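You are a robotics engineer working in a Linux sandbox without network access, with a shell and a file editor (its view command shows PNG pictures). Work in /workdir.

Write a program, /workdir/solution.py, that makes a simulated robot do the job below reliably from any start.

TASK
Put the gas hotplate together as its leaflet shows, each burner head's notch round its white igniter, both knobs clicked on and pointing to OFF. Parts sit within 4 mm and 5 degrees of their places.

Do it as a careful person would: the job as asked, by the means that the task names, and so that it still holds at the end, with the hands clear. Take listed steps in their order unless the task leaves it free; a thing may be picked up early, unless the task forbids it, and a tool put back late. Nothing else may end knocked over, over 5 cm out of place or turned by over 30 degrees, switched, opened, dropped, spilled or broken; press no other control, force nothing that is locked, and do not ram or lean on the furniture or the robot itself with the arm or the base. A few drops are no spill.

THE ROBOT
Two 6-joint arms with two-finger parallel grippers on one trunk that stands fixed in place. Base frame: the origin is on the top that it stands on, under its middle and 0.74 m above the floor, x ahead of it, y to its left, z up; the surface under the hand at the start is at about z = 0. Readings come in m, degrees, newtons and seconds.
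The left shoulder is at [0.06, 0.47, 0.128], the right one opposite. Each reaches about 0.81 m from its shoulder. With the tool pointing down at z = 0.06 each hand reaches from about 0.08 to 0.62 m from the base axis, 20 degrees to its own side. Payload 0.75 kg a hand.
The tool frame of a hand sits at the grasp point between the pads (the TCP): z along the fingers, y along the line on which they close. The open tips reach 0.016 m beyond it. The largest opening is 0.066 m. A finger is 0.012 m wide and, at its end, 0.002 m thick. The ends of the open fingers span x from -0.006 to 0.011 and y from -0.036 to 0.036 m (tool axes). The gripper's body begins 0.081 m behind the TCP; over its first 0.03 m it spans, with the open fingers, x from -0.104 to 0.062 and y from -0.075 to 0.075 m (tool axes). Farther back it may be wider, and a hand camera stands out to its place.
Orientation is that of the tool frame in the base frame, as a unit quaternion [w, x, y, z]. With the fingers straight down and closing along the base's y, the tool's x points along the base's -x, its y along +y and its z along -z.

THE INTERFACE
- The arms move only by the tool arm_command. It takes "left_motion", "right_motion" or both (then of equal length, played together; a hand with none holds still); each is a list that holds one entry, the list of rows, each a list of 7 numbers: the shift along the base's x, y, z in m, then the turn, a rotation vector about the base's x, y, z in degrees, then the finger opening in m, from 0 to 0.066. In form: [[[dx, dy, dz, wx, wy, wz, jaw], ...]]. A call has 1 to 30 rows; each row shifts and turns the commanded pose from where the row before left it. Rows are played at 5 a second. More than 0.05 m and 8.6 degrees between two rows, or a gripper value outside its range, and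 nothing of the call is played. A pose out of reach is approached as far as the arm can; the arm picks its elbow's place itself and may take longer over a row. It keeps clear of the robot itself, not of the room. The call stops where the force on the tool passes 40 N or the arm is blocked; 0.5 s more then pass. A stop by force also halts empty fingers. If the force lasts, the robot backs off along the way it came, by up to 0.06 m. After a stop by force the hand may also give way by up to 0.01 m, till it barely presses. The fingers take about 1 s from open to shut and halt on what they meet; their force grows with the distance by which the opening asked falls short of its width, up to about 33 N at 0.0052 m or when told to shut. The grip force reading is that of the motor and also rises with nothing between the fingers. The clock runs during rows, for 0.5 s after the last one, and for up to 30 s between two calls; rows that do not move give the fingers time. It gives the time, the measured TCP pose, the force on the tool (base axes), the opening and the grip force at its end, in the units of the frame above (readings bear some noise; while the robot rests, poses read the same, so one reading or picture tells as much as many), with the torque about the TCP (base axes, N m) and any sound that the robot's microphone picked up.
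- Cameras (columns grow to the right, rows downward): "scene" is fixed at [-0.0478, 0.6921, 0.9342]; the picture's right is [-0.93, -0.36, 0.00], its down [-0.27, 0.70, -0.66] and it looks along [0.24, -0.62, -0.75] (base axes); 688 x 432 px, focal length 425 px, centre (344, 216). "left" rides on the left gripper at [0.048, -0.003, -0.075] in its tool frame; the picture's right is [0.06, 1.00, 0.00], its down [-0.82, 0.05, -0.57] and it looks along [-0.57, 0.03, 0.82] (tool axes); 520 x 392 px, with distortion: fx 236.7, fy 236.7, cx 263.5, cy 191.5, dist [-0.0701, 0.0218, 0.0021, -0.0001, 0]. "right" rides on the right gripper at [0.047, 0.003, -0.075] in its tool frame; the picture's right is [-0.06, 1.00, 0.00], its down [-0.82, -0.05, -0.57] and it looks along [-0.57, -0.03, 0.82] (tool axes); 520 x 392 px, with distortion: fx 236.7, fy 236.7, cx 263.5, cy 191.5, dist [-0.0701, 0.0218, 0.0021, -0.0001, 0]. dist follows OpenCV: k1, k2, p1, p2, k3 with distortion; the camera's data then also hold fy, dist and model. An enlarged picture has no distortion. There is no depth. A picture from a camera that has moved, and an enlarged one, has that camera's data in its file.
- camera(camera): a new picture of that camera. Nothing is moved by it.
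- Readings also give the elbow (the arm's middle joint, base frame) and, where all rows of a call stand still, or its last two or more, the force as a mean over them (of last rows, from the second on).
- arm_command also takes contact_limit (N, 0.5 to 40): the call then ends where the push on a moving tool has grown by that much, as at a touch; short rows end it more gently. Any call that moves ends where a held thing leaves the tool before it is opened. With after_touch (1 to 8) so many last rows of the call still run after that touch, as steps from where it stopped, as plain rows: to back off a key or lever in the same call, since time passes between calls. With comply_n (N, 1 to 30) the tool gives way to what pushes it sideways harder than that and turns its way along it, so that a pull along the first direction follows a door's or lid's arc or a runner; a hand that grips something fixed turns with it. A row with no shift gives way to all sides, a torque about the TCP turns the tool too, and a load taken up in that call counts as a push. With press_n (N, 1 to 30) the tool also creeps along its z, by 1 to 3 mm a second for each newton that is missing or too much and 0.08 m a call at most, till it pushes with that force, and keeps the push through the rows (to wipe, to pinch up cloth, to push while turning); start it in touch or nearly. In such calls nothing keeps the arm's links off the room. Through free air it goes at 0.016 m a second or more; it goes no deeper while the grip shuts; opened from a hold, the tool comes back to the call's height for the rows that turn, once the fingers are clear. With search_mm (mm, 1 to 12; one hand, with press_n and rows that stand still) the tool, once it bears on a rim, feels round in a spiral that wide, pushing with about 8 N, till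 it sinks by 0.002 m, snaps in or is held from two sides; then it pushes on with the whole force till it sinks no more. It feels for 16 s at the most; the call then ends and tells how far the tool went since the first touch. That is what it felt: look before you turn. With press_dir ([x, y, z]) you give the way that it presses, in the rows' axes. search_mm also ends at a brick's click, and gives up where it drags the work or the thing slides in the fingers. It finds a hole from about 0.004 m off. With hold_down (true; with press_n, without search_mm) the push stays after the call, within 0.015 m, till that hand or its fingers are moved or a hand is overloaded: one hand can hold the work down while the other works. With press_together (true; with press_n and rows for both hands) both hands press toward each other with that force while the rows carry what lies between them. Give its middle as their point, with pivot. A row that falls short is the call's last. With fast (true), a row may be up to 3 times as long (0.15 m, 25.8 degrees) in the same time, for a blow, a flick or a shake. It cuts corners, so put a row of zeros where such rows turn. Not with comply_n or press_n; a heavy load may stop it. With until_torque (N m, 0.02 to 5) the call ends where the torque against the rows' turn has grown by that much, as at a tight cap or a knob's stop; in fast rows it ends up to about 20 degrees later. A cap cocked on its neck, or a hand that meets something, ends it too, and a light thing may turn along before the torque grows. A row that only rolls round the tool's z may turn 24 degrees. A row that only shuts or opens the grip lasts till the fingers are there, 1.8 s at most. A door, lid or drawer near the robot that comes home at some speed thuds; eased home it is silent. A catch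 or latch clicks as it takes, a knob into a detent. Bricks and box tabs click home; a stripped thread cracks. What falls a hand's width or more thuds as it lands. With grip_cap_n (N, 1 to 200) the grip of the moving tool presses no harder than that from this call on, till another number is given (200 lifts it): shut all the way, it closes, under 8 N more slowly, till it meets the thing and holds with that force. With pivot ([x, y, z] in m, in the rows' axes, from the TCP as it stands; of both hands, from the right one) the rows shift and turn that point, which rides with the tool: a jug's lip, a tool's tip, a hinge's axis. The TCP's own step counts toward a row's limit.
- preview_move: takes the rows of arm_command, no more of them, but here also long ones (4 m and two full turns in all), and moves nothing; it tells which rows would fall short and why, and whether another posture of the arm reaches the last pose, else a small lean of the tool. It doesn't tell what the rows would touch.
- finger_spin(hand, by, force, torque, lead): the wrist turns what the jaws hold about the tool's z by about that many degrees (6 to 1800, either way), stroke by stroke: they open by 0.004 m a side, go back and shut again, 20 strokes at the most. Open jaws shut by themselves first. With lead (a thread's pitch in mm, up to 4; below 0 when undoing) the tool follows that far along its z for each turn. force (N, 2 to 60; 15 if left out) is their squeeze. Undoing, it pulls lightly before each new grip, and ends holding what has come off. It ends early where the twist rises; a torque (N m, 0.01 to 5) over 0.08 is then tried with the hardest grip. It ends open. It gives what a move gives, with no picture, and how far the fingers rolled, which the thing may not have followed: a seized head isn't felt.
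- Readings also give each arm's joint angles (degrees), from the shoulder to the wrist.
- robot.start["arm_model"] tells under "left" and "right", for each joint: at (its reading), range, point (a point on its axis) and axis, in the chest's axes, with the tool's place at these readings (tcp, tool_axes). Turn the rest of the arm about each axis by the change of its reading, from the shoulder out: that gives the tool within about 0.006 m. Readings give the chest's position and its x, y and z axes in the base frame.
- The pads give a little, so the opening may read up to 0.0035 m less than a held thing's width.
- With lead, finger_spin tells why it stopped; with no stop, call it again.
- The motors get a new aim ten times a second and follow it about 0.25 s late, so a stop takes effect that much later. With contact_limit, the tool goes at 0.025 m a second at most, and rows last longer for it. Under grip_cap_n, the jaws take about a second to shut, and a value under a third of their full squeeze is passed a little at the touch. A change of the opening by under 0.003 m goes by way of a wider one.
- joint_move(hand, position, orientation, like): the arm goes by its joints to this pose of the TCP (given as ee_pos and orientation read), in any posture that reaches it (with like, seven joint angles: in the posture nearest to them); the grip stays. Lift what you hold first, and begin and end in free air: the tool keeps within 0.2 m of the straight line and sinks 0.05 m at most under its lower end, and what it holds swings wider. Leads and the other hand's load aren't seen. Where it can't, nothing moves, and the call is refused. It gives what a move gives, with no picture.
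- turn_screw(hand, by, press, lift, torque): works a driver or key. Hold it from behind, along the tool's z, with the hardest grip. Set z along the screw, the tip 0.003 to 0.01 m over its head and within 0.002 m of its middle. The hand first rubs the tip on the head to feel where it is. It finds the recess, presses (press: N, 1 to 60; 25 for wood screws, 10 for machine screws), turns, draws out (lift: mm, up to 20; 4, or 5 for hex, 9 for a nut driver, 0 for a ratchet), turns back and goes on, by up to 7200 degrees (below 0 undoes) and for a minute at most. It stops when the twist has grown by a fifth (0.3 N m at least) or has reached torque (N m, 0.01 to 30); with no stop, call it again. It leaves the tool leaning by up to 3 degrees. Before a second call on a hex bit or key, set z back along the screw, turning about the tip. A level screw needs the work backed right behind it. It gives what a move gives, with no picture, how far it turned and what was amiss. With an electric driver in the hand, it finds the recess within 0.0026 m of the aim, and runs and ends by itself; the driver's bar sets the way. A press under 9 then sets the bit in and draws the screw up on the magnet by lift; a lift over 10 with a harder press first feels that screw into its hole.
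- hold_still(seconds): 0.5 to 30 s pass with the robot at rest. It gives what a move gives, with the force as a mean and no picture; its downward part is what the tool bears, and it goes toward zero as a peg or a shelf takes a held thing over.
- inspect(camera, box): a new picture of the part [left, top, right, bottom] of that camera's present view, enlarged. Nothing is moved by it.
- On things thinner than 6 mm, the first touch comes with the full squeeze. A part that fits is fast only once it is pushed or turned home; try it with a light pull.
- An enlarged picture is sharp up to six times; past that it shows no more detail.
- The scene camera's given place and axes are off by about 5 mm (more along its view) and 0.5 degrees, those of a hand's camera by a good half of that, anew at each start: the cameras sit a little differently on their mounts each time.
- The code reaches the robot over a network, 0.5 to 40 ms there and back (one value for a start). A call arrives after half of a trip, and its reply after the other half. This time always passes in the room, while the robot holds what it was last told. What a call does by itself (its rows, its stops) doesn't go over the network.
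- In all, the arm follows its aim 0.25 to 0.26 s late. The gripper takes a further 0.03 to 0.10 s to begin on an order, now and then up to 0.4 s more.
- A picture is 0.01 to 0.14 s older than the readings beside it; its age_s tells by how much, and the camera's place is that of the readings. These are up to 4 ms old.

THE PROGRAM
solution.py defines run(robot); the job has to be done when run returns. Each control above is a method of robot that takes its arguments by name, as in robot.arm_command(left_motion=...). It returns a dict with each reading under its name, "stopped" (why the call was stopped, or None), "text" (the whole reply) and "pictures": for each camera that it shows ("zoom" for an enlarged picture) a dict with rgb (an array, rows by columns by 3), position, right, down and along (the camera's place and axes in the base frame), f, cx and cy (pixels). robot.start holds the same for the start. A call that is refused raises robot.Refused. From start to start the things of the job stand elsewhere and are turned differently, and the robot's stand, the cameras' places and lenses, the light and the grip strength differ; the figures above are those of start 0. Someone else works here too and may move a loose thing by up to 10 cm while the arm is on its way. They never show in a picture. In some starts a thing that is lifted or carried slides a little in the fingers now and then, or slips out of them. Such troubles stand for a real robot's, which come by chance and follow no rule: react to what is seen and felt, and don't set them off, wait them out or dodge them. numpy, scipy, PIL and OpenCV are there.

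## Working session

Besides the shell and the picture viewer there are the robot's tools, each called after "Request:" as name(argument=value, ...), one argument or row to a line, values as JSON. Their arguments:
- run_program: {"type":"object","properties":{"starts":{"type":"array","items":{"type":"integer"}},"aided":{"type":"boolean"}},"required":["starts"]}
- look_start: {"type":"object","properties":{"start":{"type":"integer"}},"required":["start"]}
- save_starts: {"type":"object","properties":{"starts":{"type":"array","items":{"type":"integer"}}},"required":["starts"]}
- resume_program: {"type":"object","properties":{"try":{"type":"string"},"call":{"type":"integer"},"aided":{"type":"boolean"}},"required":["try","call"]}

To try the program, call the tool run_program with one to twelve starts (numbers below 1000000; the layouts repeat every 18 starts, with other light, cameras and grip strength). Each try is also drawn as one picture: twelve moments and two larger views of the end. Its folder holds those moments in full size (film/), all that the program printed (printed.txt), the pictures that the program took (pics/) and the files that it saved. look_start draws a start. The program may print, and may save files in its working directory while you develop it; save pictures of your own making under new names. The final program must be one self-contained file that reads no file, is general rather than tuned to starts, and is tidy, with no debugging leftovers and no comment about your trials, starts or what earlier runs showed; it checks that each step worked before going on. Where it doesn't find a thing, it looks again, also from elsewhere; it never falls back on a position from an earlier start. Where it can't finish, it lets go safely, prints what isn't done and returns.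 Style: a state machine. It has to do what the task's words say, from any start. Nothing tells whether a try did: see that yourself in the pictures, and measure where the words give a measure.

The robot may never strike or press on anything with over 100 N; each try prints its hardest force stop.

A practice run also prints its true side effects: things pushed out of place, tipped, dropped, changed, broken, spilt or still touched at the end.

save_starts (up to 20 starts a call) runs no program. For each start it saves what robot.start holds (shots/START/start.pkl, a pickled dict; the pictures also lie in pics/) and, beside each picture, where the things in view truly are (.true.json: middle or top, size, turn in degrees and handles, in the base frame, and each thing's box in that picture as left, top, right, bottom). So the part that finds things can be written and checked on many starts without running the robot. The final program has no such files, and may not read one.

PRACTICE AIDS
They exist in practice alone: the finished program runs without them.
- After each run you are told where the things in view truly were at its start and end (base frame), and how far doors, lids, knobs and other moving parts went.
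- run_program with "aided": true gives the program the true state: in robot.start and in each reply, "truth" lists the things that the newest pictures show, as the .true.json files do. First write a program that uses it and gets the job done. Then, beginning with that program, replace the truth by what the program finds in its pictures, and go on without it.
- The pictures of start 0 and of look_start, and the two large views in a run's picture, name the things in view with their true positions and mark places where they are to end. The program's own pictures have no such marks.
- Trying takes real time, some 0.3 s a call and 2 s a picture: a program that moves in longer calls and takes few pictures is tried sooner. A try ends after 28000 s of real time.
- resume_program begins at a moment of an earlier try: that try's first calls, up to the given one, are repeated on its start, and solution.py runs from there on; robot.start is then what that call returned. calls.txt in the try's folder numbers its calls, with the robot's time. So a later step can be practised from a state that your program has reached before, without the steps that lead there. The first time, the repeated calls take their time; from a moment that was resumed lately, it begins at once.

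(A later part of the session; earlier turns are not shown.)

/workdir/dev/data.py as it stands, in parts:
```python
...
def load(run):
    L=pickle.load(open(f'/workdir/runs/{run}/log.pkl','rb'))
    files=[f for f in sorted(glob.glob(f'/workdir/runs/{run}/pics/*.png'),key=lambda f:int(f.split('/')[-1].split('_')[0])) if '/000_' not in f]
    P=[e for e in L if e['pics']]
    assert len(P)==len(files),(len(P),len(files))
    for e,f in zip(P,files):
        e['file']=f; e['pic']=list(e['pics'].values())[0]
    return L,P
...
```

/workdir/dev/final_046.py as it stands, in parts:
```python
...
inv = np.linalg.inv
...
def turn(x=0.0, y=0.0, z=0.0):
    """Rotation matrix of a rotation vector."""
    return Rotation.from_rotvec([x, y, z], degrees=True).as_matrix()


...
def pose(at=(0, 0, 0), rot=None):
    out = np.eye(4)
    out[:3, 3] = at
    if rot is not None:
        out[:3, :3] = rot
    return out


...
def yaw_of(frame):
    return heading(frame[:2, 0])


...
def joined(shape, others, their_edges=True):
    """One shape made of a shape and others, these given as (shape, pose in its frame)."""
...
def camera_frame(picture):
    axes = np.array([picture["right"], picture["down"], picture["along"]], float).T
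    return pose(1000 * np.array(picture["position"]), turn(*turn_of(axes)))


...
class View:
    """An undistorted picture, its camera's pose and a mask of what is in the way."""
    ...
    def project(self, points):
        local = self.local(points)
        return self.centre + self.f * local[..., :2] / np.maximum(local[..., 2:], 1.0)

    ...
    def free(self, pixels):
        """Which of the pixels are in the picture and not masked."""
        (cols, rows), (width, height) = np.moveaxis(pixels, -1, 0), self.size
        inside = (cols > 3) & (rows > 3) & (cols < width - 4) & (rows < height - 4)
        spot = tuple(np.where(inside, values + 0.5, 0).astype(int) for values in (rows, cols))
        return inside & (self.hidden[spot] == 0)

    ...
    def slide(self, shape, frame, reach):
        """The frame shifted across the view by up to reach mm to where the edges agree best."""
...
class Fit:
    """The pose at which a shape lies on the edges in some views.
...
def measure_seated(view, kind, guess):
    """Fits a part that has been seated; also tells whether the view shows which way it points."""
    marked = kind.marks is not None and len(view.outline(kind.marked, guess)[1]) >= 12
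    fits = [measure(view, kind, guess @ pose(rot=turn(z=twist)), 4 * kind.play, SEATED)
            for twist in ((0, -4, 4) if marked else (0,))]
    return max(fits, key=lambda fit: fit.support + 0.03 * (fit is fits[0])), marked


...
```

```bash
cd /workdir; sed -n 1480,1800p solution.py
```

```text
                    continue
                if (redness(view, guess) > 0.5) != (kind is KNOB):
                    continue
                close = arm.look(around(kind, guess, 20))
                fit = measure(close, kind, guess, 8, LYING, turned=True)
                if self.taken(kind, fit.frame):
                    continue
                if believable(close, kind, fit):
                    self.add(kind, fit.frame)
                elif fit.support > 0.75 and fit.count > 60:
                    self.hints.append((kind, fit.frame[:3, 3]))

    def spot_askew(self, arm, kind, near, reach=110):
        """Adds a part that a hand sees near a place, lying on or against something."""
        view = arm.look(drum(reach + kind.radius, 0, 90, near[:2]))
        guesses = []
        for guess in search_askew(view, kind, near, reach):
            if len(guesses) < 30 and self.rests(kind, guess, within=14):
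                if sum(norm(guess[:3, 3] - other[:3, 3]) < 15 for other in guesses) < 6:
                    guesses.append(guess)
        fits = [measure(view, kind, guess, 5, LOOSE, turned=True) for guess in guesses]
        fits = [fit for fit in fits if fit.support > 0.5 and self.rests(kind, fit.frame, within=7)]
        for fit in sorted(fits, key=lambda fit: -fit.support * min(fit.count, 120))[:3]:
            close = arm.look(around(kind, fit.frame, 15))
            guess = measure(close, kind, fit.frame, 3, LOOSE, turned=True).frame
            fit = measure_tipped(close, kind, guess, 3, guess)
            if believable(close, kind, fit) and self.rests(kind, fit.frame, within=5):
                self.add(kind, fit.frame)
                return

    def sweep(self, arm, stations):
        """Looks down on the worktop from some stations, as long as a part is lacking."""
        for station in stations:
            if self.lacking():
                self.call_on(arm)
                self.travel(arm, self.station(arm, *station))
                self.spot(arm)

    def circle_round(self, place, distance):
        """Takes the nearer hand's camera to up to three sides of a place, yielding at each."""
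        arm, sides = self.nearest_arms(place)[0], 0
        self.call_on(arm)
        side = np.sign(arm.shoulder[1])
        for yaw, pitch in ((0, -15), (110, -10), (-70, -10), (55, -5), (-120, -15), (0, 12)):
            if sides < 3 and self.aim(arm, place, distance, side * yaw, pitch):
                sides += 1
                yield arm

    def follow_hints(self):
        """Looks closely at the places where a lacking part may be."""
        for _ in range(8):
            self.hints = [hint for hint in self.hints if hint[0] in self.lacking()]
            if not self.hints:
                return
            (kind, place), known = self.hints.pop(0), len(self.parts)
            for arm in self.circle_round(np.r_[place[:2], 40], 240):
                self.spot(arm)
                if len(self.parts) == known:
                    self.spot_askew(arm, kind, place)
                if len(self.parts) > known:
                    break
            self.hints = [(hinted, other) for hinted, other in self.hints
                          if hinted is not kind or norm(other[:2] - place[:2]) > 40]

    def seated(self, kind, burner):
        return next((p for p in self.parts if p.kind is kind and p.burner == burner), None)

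    def seat(self, kind, burner):
        """The pose in which a part belongs; a cap goes by its head."""
        seat = self.plate @ pose((kind.seat[0], burner * BURNER_Y, kind.seat[1]))
        if kind is CAP and self.seated(HEAD, burner):
            seat[:2, 3] = apply(self.seated(HEAD, burner).frame, (0, 0, HEAD.height))[:2]
        return seat

    def take_bearings(self, arm, views):
        """Corrects the arm by where the hotplate shows in its views; tells whether it does.

        The parts on it have some play, so they count only where too little else shows.
        """
        for shape, least in ((self.hotplate(their_edges=False), 100), (self.hotplate(), 60)):
            starts = (self.plate, views[0].slide(shape, self.plate, 12)[0])
            fit = max((Fit(views, shape, self.plate, (5, 5, 5, 0.15, 0.15, 0.5), start=start)
                       for start in starts), key=lambda fit: fit.support)
            if fit.support > 0.55 and fit.count > least:
                arm.fix = self.plate @ inv(fit.frame) @ arm.fix
                return True
        return False

    def misplaced(self, burner):
        """Measures a burner's parts anew; gives those that most views show out of place.

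        A view that shows which way a part points outweighs two that do not.
        """
        parts = [self.seated(kind, burner) for kind in reversed(LEAFLET_ORDER)]
        fits = {part: [] for part in parts if part}
        middle = apply(self.plate, (-20, burner * BURNER_Y, 10))
        for arm in self.circle_round(middle, 190) if fits else ():
            if not self.take_bearings(arm, [arm.look(box=AHEAD)]):
                continue
            for count, part in enumerate(fits):
                view = arm.look(around(part.kind, part.frame, 8))
                for above in list(fits)[:count]:
                    view.hide(above.kind.shape.hulls, above.frame, margin=0.5)
                fit, marked = measure_seated(view, part.kind, part.frame)
                if fit.count > 50:
                    fits[part] += [fit] * (3 if marked else 1)
        wrong = []
        for part, seen in fits.items():
            right = [between(part.frame, fit.frame) for fit in seen if fit.support > 0.5
                     and in_place(part.kind, fit.frame, self.seat(part.kind, burner), 4.3)]
            if 2 * len(right) < len(seen):
                wrong.append(part)
            elif right:
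                part.frame = moved(part.frame, np.median(right, axis=0) * (1, 1, 0, 0, 0, 1))
        return wrong


# --------------------------------------------------------------------------
# Choosing who takes which part where, and by which hold
# --------------------------------------------------------------------------

CRAMPED = 100    # cost of a hold at which a finger may brush something


@dataclass(eq=False)
class Errand:
    part: Part
    arm: Arm
    hold: Hold
    tool: np.ndarray      # the tool's pose in the part's frame
    target: np.ndarray    # the part's pose at the end
    burner: int           # 0 if the part is only put down for the next hand
    cost: float
    misses: int = 0       # times that the part has not gone in
    setbacks: int = 0

    def gap_fits(self):
        """Whether the shut fingers are as far apart as the part is wide."""
        return max(self.hold.width - 6, 0.6) < self.arm.gap < self.hold.width + 5

    def clicked(self):
        """Whether a knob has been heard to click on, and not to pop off since."""
        snap, click, pop = map(self.arm.sounds.rfind, ("snap", "click", "pop"))
        return self.part.kind is KNOB and bool(self.burner) and max(snap, click) > pop

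    def askew(self):
        """Degrees by which the part has tipped in the fingers."""
        return tilt_of(self.tool @ self.arm.grip)

    def goal(self):
        """The tool's pose at the end; a part that has tipped far is left to right itself."""
        return self.target @ (inv(self.arm.grip) if self.askew() < 15 else self.tool)

    def has_worsened(self, bench):
        """Whether the hold is much harder to take, as the part now lies, than was reckoned."""
        tool = self.part.frame @ self.tool
        now = awkwardness(bench, self.arm, self.part, tool, self.hold.opening)
        return now > self.cost + CRAMPED / 2


def awkwardness(bench, arm, part, tool, gap):
    """How cramped the arm and the hand are at a pose; infinite if it is impossible."""
    if norm(tool[:2, 3] - arm.shoulder[:2]) > 760:
        return np.inf
    room = arm.room(tool)
    if room < 5 or arm.room(raised(tool, 70)) < 2.5:
        return np.inf
    points = apply(tool, hand_points(gap))
    clear = bench.clearance(points, part)
    if foot_clearance(tool, gap) < 40:
        clear = min(clear, foot_clearance(arm.chain.forward(arm.posture(tool))[0], gap))
    if clear < -3 or points[:, 2].min() < min(part.frame[2, 3], 0) + 1:
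        return np.inf
    slope = np.degrees(np.arcsin(tool[2, 1]))
    mishaps = sum(norm(between(tool, mishap)) < 12 for mishap in bench.mishaps)
    return (10 / min(room, 25) + (10 / (min(clear, 25) + 2) if clear > 1 else CRAMPED + 1 - clear)
            + abs(arm.posture(tool)[5]) / 600 + (slope / 15) ** 2
            + 1.5 * mishaps + CRAMPED * (mishaps // 2))


def plan_errand(bench, arm, part, target, burner, leans):
    """The easiest way for an arm to take a part to a pose, or None."""
    kind, errands = part.kind, []
    period = kind.period if burner or kind is GRATE else 0
    for lean in leans:
        for hold in kind.holds:
            angles = np.arange(0, 360, hold.step)
            taking, leaving = (
                np.array([awkwardness(bench, arm, part, frame @ hold.tool(angle, lean), gap)
                          for angle in angles])
                for frame, gap in ((part.frame, hold.opening),
                                   (target, hold.width if burner else hold.opening)))
            if kind is HEAD and burner:    # the camera has to see the notch
                leaving += np.where(np.abs(wrap(angles)) > 50, np.inf, np.abs(wrap(angles)) / 200)
            costs = taking[:, None] + leaving + abs(lean) / 20 + hold.cost * (4 if burner else 1)
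            if period:
                costs[(angles[:, None] - angles) % period > 0] = np.inf
            first, last = np.unravel_index(costs.argmin(), costs.shape)
            errands.append(Errand(part, arm, hold, hold.tool(angles[first], lean),
                                  target @ pose(rot=turn(z=angles[last] - angles[first])),
                                  burner, costs.min()))
    return easiest(errands)


def easiest(errands):
    return min((errand for errand in errands if errand and np.isfinite(errand.cost)),
               key=lambda errand: errand.cost, default=None)


def plan_seating(bench, part, burners):
    return easiest(plan_errand(bench, arm, part, bench.seat(part.kind, burner), burner, (0,))
                   for burner in burners for arm in bench.arms)


def first_roomy(errands):
    """The first errand that leaves the fingers room, or else the easiest of them all."""
    best = None
    for errand in errands:
        best = easiest([best, errand])
        if best and best.cost < CRAMPED:
            break
    return best


def free_spots(bench, part, arms):
    """The four roomiest places on the worktop that these arms all reach."""
    outline = np.vstack([part.kind.shape.edges[::3, :3], [(0, 0, 5)]])
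    outline = np.vstack([outline * (scale, scale, 0.5) for scale in (1.05, 0.6)])
    grain = 1 if len(arms) > 1 else 3
    rated = []
    for at in block(range(84, 480, 6 * grain), range(-480, 481, 10 * grain), (0,)):
        spot = pose(at, bench.plate[:3, :3])
        stretch = max(norm(at[:2] - arm.shoulder[:2]) for arm in arms)
        stretch -= norm(part.kind.holds[0].at[:2])
        away = norm(at - part.frame[:3, 3])
        if 230 < stretch < 560 and away > 30:
            clear = bench.clearance(apply(spot, outline), part)
            if clear > 8:
                rated.append((min(clear, 45) - max(stretch - 490, 0) / 6 - away / 500, spot))
    chosen = []
    for _, spot in sorted(rated, key=lambda entry: -entry[0]):
        if len(chosen) < 4 and all(norm(spot[:2, 3] - other[:2, 3]) > 22 for other in chosen):
            chosen.append(spot)
    return chosen


def plan_moving(bench, part, burners=()):
    """An errand that puts a part on the worktop, from where it can be taken to these burners."""
    arms, lying = bench.nearest_arms(part.frame[:3, 3]), part.frame
    spots = free_spots(bench, part, arms if burners else arms[:1])

    def by_way_of(spot, arm, leans):
        errand = plan_errand(bench, arm, part, spot, 0, leans)
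        if errand and burners:
            part.frame = errand.target
            onward = plan_seating(bench, part, burners)
            part.frame = lying
            errand.cost += onward.cost if onward else np.inf
        return errand

    return first_roomy(easiest(by_way_of(spot, arm, leans) for spot in spots)
                       for arm in arms for leans in ((0,), (10, -10, 20, -20), (30, -30, 40, -40)))


def neighbours(bench, frame, radius):
    """The parts within a radius of a pose, the uppermost first."""
    near = [part for part in bench.parts
            if norm(part.frame[:2, 3] - frame[:2, 3]) < radius + 0.7 * part.kind.radius]
    return sorted(near, key=lambda part: -part.frame[2, 3] - part.kind.height)


def options(bench, kind, burners):
    """Errands that help to get parts of a kind onto these burners, the most direct first."""
    later = LEAFLET_ORDER[LEAFLET_ORDER.index(kind) + 1:]
    for burner in burners:
        for part in neighbours(bench, bench.seat(kind, burner), 0.8 * kind.radius):
            if part.kind in later and part.frame[2, 3] > PLATE_HEIGHT / 2:
                yield plan_moving(bench, part)
                return
    loose = [part for part in bench.parts if part.kind is kind and not part.burner]
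    loose = [part for part in loose if not part.lies_flat] or loose
    direct = easiest(plan_seating(bench, part, burners) for part in loose)
    if direct and not direct.hold.cost:
        yield direct
    yield easiest([direct] + [plan_moving(bench, part, burners) for part in loose])
    for part in loose:
        if not part.lies_flat:
            yield plan_moving(bench, part)
        for place in (part.frame, bench.plate @ pose((-200, 0, 0))):
            for other in neighbours(bench, place, kind.radius + 60):
                if other is not part and not other.burner:
                    yield plan_moving(bench, other)


# --------------------------------------------------------------------------
# The state machine
# --------------------------------------------------------------------------

# Where a hand looks for parts from: angle and radius round its shoulder, height and pitch.
STATIONS = [(0, 170, 240, 5), (0, 310, 240, 5), (8, 420, 240, 12), (35, 300, 240, 5),
            (60, 180, 240, 8), (85, 230, 240, 12)]
MORE_STATIONS = [(-25, 220, 240, 5), (30, 430, 240, 5), (-10, 480, 220, 10), (75, 380, 240, 5),
                 (50, 440, 240, 5), (15, 520, 200, 10), (0, 170, 240, -20), (60, 170, 240, -20)]
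BURNERS = {1: "left", -1: "right"}
MOST_ERRANDS = 60
MOST_SETBACKS = 25


class State(Enum):
    LOCATE = auto()
    CALIBRATE = auto()
    SURVEY = auto()
    CHOOSE = auto()
    APPROACH = auto()
    GRASP = auto()
    CARRY = auto()
    PUT_DOWN = auto()
    ALIGN = auto()
    INSERT = auto()
    CLICK = auto()
    WITHDRAW = auto()
```

```bash
cd /workdir; sed -n 1800,2122p solution.py
```

```text
    WITHDRAW = auto()
    RELEASE = auto()
    VERIFY = auto()
    CHECK = auto()
    RECOVER = auto()
    SET_ASIDE = auto()
    FINISH = auto()
    DONE = auto()


class Assembly:
    """Each state is the method of its name, which returns the next state or raises Trouble."""

    def __init__(self, robot):
        self.bench = Bench(robot)
        self.errand = None
        self.calibrated = False
        self.checked = PAN        # the step before which all that is seated was last looked over
        self.shaken = False       # whether something may have shifted its parts since
        self.astray = False       # whether a hand has not found the hotplate in its place
        self.errands = self.setbacks = self.vain_surveys = 0

    def run(self):
        state = State.LOCATE
        while state is not State.DONE:
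            try:
                state = getattr(self, state.name.lower())()
            except Exception as trouble:    # whatever it is, the hands have to end safe
                print(f"{state.name}: {trouble}")
                self.setbacks += 1
                state = State.RECOVER if self.setbacks < MOST_SETBACKS + 4 else State.FINISH

    def locate(self):
        """Finds the hotplate and the leaflet's board."""
        bench = self.bench
        self.calibrated = self.astray = False
        for arm in bench.arms:
            bench.park(arm)
        if not any(map(bench.find_plate, bench.lookouts())):
            self.vain_surveys += 1
            return State.LOCATE if self.vain_surveys < 2 else State.FINISH
        if not any(map(bench.find_leaflet, bench.lookouts())):
            print("No leaflet's board is to be seen behind the hotplate.")
        return State.CALIBRATE

    def calibrate(self):
        """Learns the errors of the arms and cameras from views of the hotplate."""
        bench = self.bench
        sightings = [bench.sight_plate(arm) for arm in bench.arms]
        if min(map(len, sightings)) < 3 or bench.calibrate(sum(sightings, [])) > 3:
            raise Trouble("the hands' cameras do not agree on the hotplate")
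        bench.scene_agrees = any(bench.correct_scene_camera() for _ in bench.lookouts())
        any(map(bench.find_leaflet, bench.lookouts(scene=bench.scene_agrees)))
        self.calibrated = True
        return State.SURVEY

    def survey(self):
        """Looks for the lacking parts: where they are likely, all round, and on the hotplate."""
        bench = self.bench
        bench.follow_hints()
        for stations in (STATIONS, MORE_STATIONS):
            for arm in bench.arms:
                bench.sweep(arm, stations)
            bench.follow_hints()
        bench.hints = [(kind, apply(bench.plate, (x, burner * 110, 0)))
                       for kind in bench.lacking()[:1] for burner in BURNERS for x in (10, -110)]
        bench.follow_hints()
        self.vain_surveys += bool(bench.lacking())
        return State.CHOOSE

    def choose(self):
        """Picks the next errand for the leaflet's first unfinished step."""
        bench = self.bench
        self.errand = None
        if self.errands >= MOST_ERRANDS or self.setbacks >= MOST_SETBACKS:
            return State.FINISH
        if self.astray or bench.plate_has_moved():
            return State.LOCATE
        kind = self.step()
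        tidy = all(part.burner or part.lies_flat for part in bench.parts)
        if kind is not self.checked or (self.shaken and tidy):
            return State.CHECK
        if not kind:
            return State.FINISH
        burners = [burner for other, burner in self.undone() if other is kind]
        self.errand = first_roomy(options(bench, kind, burners))
        if not self.errand:
            return State.SURVEY if bench.lacking() and self.vain_surveys < 3 else State.FINISH
        self.errands += 1
        self.errand.arm.sounds = ""
        return State.APPROACH

    def approach(self):
        """Comes down over the part, measuring it anew at each height."""
        bench, errand = self.bench, self.errand
        arm, part, kind = errand.arm, errand.part, errand.part.kind
        flat, part.burner = part.lies_flat, 0
        fingers = apply(part.frame @ errand.tool, hand_points(errand.hold.width))
        top = apply(part.frame, np.vstack(kind.shape.hulls))[:, 2].max() - fingers[:, 2].min()
        top = min(top, 25)
        bench.call_on(arm)
        if foot_clearance(part.frame @ errand.tool, arm.OPEN) < 25:
            arm.jaw = errand.hold.opening
        bench.travel(arm, raised(part.frame @ errand.tool, 70))
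        for height, reach in ((70, 20), (top + 22, 5), (top + 5, 3)):
            if height < top + 10:
                arm.set_jaw(errand.hold.opening)
            arm.approach(raised(part.frame @ errand.tool, height), within=height / 15)
            view = arm.look(around(kind, part.frame, reach + 5))
            fit = measure(view, kind, part.frame, reach, LYING if flat else LOOSE, reach > 10)
            if fit.support < (0.55 if flat else 0.45):
                raise Trouble(f"the {kind.name} is not where it was")
            flat = flat and tilt_of(fit.frame) < 5
            part.frame = levelled(fit.frame) if flat else fit.frame
            if reach > 10 and errand.has_worsened(bench):
                return State.CHOOSE
        return State.GRASP

    def grasp(self):
        """Lowers the fingers round the part, shuts them and lifts it a little."""
        errand = self.errand
        arm, part = errand.arm, errand.part
        goal = part.frame @ errand.tool
        arm.settle(goal, 0.6)
        arm.lower(goal, push=4, steer_to=0)
        if -arm.miss(goal)[2] > (3 if part.lies_flat else 6):
            raise Trouble(f"the fingers do not get round the {part.kind.name}")
        arm.set_jaw(errand.hold.width + 4)
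        arm.set_jaw(0)
        if not errand.gap_fits():
            raise Trouble(f"the fingers have missed the {part.kind.name}")
        arm.grip = inv(arm.tool) @ part.frame
        self.bench.draw_out(arm, part)
        arm.rise(25)
        self.look_at_load(most_askew=10 if errand.burner or part.lies_flat else 30)
        return State.CARRY

    def carry(self):
        errand = self.errand
        self.bench.travel(errand.arm, errand.goal(), errand.part)
        if not errand.gap_fits():
            raise Trouble(f"the {errand.part.kind.name} has left the fingers")
        return State.ALIGN if errand.burner else State.PUT_DOWN

    def put_down(self):
        """Lowers the part till the worktop bears it."""
        errand = self.errand
        arm, kind = errand.arm, errand.part.kind
        seen = measure_load(arm, kind)
        goal = errand.goal()
        hanging = -apply(goal @ arm.grip, np.vstack(kind.shape.hulls))[:, 2].min()
        arm.approach(raised(goal, max(hanging, 0) + 10 if seen else 2 * kind.radius), within=1.5)
        arm.lower(raised(goal, -10), push=4, steer_to=15)
        return State.RELEASE

    def align(self):
        """Lines the part up just over its place, by views that show both."""
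        errand = self.errand
        arm, kind = errand.arm, errand.part.kind
        depth = kind.entry - kind.seat[1]
        for height in (None, depth + 14, depth + 4):
            if height:
                arm.approach(raised(errand.goal(), height), within=1)
            views = [arm.look(), self.look_at_load(most_askew=12)]
            for view in views:
                view.hide(kind.shape.hulls, arm.tool @ arm.grip, margin=1)
            self.astray = not self.bench.take_bearings(arm, views)
            if self.astray:
                raise Trouble("the hotplate is not where it was")
        return State.INSERT

    def insert(self):
        """Lowers the part into its place. If it keeps catching, the aim is varied a little."""
        errand = self.errand
        arm, kind = errand.arm, errand.part.kind
        shift = turn(z=135 * errand.misses) @ (0.25 * errand.misses, 0, 0)
        goal = pose(shift) @ errand.goal()
        for nudges, push in ((8, 5), (2, 9)):
            arm.settle(goal, kind.play / 2, nudges)
            arm.lower(raised(goal, -4), push, steer_to=kind.guided - kind.seat[1] + 4)
            miss = arm.miss(goal)
            slant = 0.7 * kind.radius * np.radians(norm(miss[3:5]))
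            if -miss[2] - slant < (7 if kind is KNOB else 2):
                return State.CLICK if kind is KNOB else State.RELEASE
        return State.WITHDRAW

    def click(self):
        """Pushes the knob home, harder if it has not been heard to click."""
        errand = self.errand
        for push in (8, 18):
            errand.arm.lower(raised(errand.goal(), -6), push)
            if errand.clicked():
                return State.RELEASE
        return State.WITHDRAW

    def withdraw(self):
        """Lifts a part that has not gone in, to line it up anew."""
        errand = self.errand
        errand.arm.rise(20)
        errand.misses += 1
        if errand.misses > 5:
            raise Trouble(f"the {errand.part.kind.name} does not go in")
        return State.ALIGN

    def release(self):
        """Opens the fingers, no further than they have room to, and lifts them off."""
        errand = self.errand
        arm, part, hold = errand.arm, errand.part, errand.hold
        if arm.grip is not None:
            if hold.cant and errand.burner:    # the inner finger is to stay off the cap
                arm.nudge(arm.tool @ pose(2 * unit(arm.grip[:3, 3] * (0, -1, 0))))
            part.frame, arm.grip = levelled(arm.tool @ arm.grip), None
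            arm.set_jaw(max(hold.width, arm.gap) + 3.5)
        if self.bench.clearance(apply(arm.tool, hand_points(hold.opening)), part) < 1:
            arm.rise(7)
        arm.set_jaw(hold.opening)
        arm.rise(30)
        return State.VERIFY

    def verify(self):
        """Looks whether the part has stayed where it was put."""
        bench, errand = self.bench, self.errand
        arm, part, kind = errand.arm, errand.part, errand.part.kind
        arm.jaw = arm.OPEN
        arm.move(arm.drawn_in(raised(arm.tool, 25), np.inf))
        if errand.burner:
            view = arm.look(box=AHEAD)
            view.hide(kind.shape.hulls, errand.target, margin=4)
            bench.take_bearings(arm, [view])
        view = arm.look(around(kind, errand.target, 12))
        fit = measure_tipped(view, kind, errand.target, 10, errand.target)
        if fit.support < 0.6:
            arm.sounds = ""
            raise Trouble(f"the {kind.name} has not stayed where it was put")
        part.frame = fit.frame
        home = errand.clicked() if kind is KNOB else errand.burner
        if home and in_place(kind, part.frame, errand.target, most_twist=3):
            part.burner = errand.burner
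        return State.CHOOSE

    def check(self):
        """Looks over all that is seated; what is out of place is done again."""
        bench = self.bench
        for burner, side in BURNERS.items():
            for part in bench.misplaced(burner):
                print(f"The {side} {part.kind.name} does not sit right.")
                part.burner = 0
        self.checked, self.shaken = self.step(), False
        return State.CHOOSE

    def recover(self):
        """After a setback: sets down what is held, or clears the hand and looks for the part."""
        bench, errand = self.bench, self.errand
        if not self.calibrated:
            return State.LOCATE if self.setbacks < MOST_SETBACKS else State.FINISH
        if not errand:
            return State.CHOOSE
        arm, part = errand.arm, errand.part
        errand.setbacks += 1
        if errand.clicked() and errand.setbacks < 3:
            return State.RELEASE
        if arm.grip is not None:
            arm.set_jaw(0)
        held = arm.grip is not None and errand.gap_fits()
        bench.mishaps.append((errand.target if held else part.frame) @ errand.tool)
        place = (part.frame if arm.grip is None else arm.tool @ arm.grip)[:3, 3]
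        self.shaken |= PLATE.solid(*apply(inv(bench.plate), np.r_[place[:2], 0])) < part.kind.radius
        if held and errand.setbacks == 1:
            return State.SET_ASIDE
        if held and errand.setbacks == 2:
            arm.let_down()
        arm.grip, self.errand = None, None
        bench.forget(part, place)
        arm.set_jaw(max(arm.jaw, errand.hold.opening))
        arm.rise(25)
        return State.SURVEY

    def set_aside(self):
        """Gives up the errand, to put the part on the worktop and take it anew."""
        bench, errand = self.bench, self.errand
        arm, part = errand.arm, errand.part
        spots = [spot @ pose(rot=turn(z=yaw))
                 for spot in free_spots(bench, part, [arm]) for yaw in range(0, 360, 45)]
        if part.lies_flat and (norm(arm.miss(part.frame @ errand.tool)[:2]) < 30 or not spots):
            spots = [levelled(part.frame)]
        errand.target = min(spots, key=lambda spot: awkwardness(
            bench, arm, part, spot @ errand.tool, errand.hold.opening))
        errand.burner = 0
        arm.rise(12)
        return State.CARRY

    def finish(self):
        """Lets go of anything still held, takes the hands aside and tells what is not done."""
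        for arm in self.bench.arms:
            for step in (arm.let_down, arm.let_go, lambda: self.bench.park(arm)):
                try:
                    step()
                except Exception as trouble:    # the remaining steps are still worth taking
                    print(f"FINISH, {arm.side} hand: {trouble}")
        for kind, burner in self.undone():
            print(f"Not done: the {BURNERS[burner]} {kind.name}.")
        return State.DONE

    def undone(self):
        """The (kind, burner) still to be seated, in the leaflet's order."""
        return [(kind, burner) for kind in LEAFLET_ORDER for burner in BURNERS
                if not self.bench.seated(kind, burner)]

    def step(self):
        """The kind of part whose turn it is; None once all are seated."""
        return next((kind for kind, _ in self.undone()), None)

    def look_at_load(self, most_askew):
        """Measures how the part sits in the hand, and gives the view of it."""
        errand, kind = self.errand, self.errand.part.kind
        view = measure_load(errand.arm, kind)
        if not view or errand.askew() > most_askew:
            raise Trouble(f"the {kind.name} does not sit right in the hand")
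        return view


def run(robot):
    Assembly(robot).run()
```

```bash
cd /workdir/dev; cat > knobmeasure.py <<'E'
"""knobmeasure.py RUNDIR Px Py burner : fits hotplate and knob in the run's last hand pictures."""
import sys, glob, json, os, importlib.util, cv2, numpy as np
spec=importlib.util.spec_from_file_location('S','/workdir/dev/final_046.py'); S=importlib.util.module_from_spec(spec); sys.modules['S']=S; spec.loader.exec_module(S)
run,px,py,b=sys.argv[1],float(sys.argv[2]),float(sys.argv[3]),int(sys.argv[4])
fs=sorted(glob.glob(run+'/pics/*_zoom.png'),key=lambda f:int(os.path.basename(f).split('_')[0]))[-37:]
groups={}
for f in fs:
    j=json.load(open(f[:-4]+'.json')); j['rgb']=cv2.imread(f)[:,:,::-1]
    if j['rgb'].shape[1]!=520: continue
    groups.setdefault(tuple(np.round(j['position'],3)),[]).append((f,S.View(j,S.camera_frame(j))))
plate=S.pose((px,py,64))
seats={(k,s):S.pose((k.seat[0],s*88,k.seat[1])) for k in S.LEAFLET_ORDER for s in (1,-1)}
whole=S.joined(S.PLATE,[(k.shape,p) for (k,s),p in seats.items() if k is not S.KNOB])
bare=S.joined(S.PLATE,[(k.shape,p) for (k,s),p in seats.items()],False)
for key,g in groups.items():
    views=[v for _,v in g]
    fits=[]
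    for tw in (-6,-3,0,3,6):
        st=views[0].slide(whole,plate@S.pose(rot=S.turn(z=tw)),45)[0]
        fits.append(S.Fit(views[:1],whole,st,(20,20,20,6,6,6),slack=5))
    p=max(fits,key=lambda f:f.support)
    p=S.Fit(views[:3],bare,p.frame,(3,3,3,1,1,1),slack=1)
    out=[]
    for k,v in zip(reversed(S.LEAFLET_ORDER),views[1:]):
        seat=p.frame@seats[k,b]
        if not v.free(v.project(seat[:3,3][None]))[0]: continue
        fit,marked=S.measure_seated(v,k,seat)
        d=S.inv(seat)@fit.frame
        out.append(f"{k.name} {np.round(d[:3,3],1)} yaw {S.yaw_of(d):.1f}{'*' if marked else ''} sup {fit.support:.2f}")
    if out: print(os.path.basename(g[0][0]),f'plate sup {p.support:.2f} |',' | '.join(out))
E
cat ../runs/046_start506/pics/1349_zoom.json; python3 knobmeasure.py ../runs/046_start506 370 -15 -1
```

```text
{"position": [0.3113, -0.1507, 0.2524], "right": [-0.7308, 0.6825, 0.0013], "down": [0.6428, 0.6877, 0.3376], "along": [0.2295, 0.2476, -0.9413], "f": 968.5, "cx": -176.0, "cy": 537.8, "age_s": 0.098}1325_zoom.png plate sup 0.53 | grate [-0.5 -1.3  0.7] yaw 0.1 sup 0.73
1340_zoom.png plate sup 0.60 | grate [ 2.8  1.3 -1.8] yaw 3.2 sup 0.55
1348_zoom.png plate sup 0.73 | knob [-0.1 -0.  -0.2] yaw 0.5* sup 0.90 | grate [-1.  -0.6 -0.7] yaw -0.0 sup 0.75 | burner cap [ 1.3 -0.5 -0.4] yaw 0.0 sup 0.88 | burner head [ 1.2  0.  -1.6] yaw -0.2* sup 0.29 | drip pan [-1.1  0.6 -1. ] yaw 0.0 sup 0.73
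1355_zoom.png plate sup 0.65 | knob [-0.1 -0.3  0.2] yaw 0.7* sup 0.83 | grate [-0.9 -0.3 -0.1] yaw 0.1 sup 0.79 | burner cap [ 1.7  1.  -0.5] yaw 0.0 sup 0.85 | burner head [ 3.3 -2.5 -0.6] yaw 5.2* sup 0.24 | drip pan [-1.   0.9 -0.5] yaw -0.0 sup 0.59
1364_zoom.png plate sup 0.56 | knob [-0.8  0.5 -1. ] yaw 0.6* sup 0.72 | grate [-0.8 -0.5 -0.3] yaw 0.0 sup 0.74 | burner cap [ 2.3 -0.6  0.4] yaw 0.0 sup 0.91 | burner head [ 1.1  0.1 -0.3] yaw -2.2* sup 0.31 | drip pan [-1.   0.7 -0.6] yaw -0.0 sup 0.71
```

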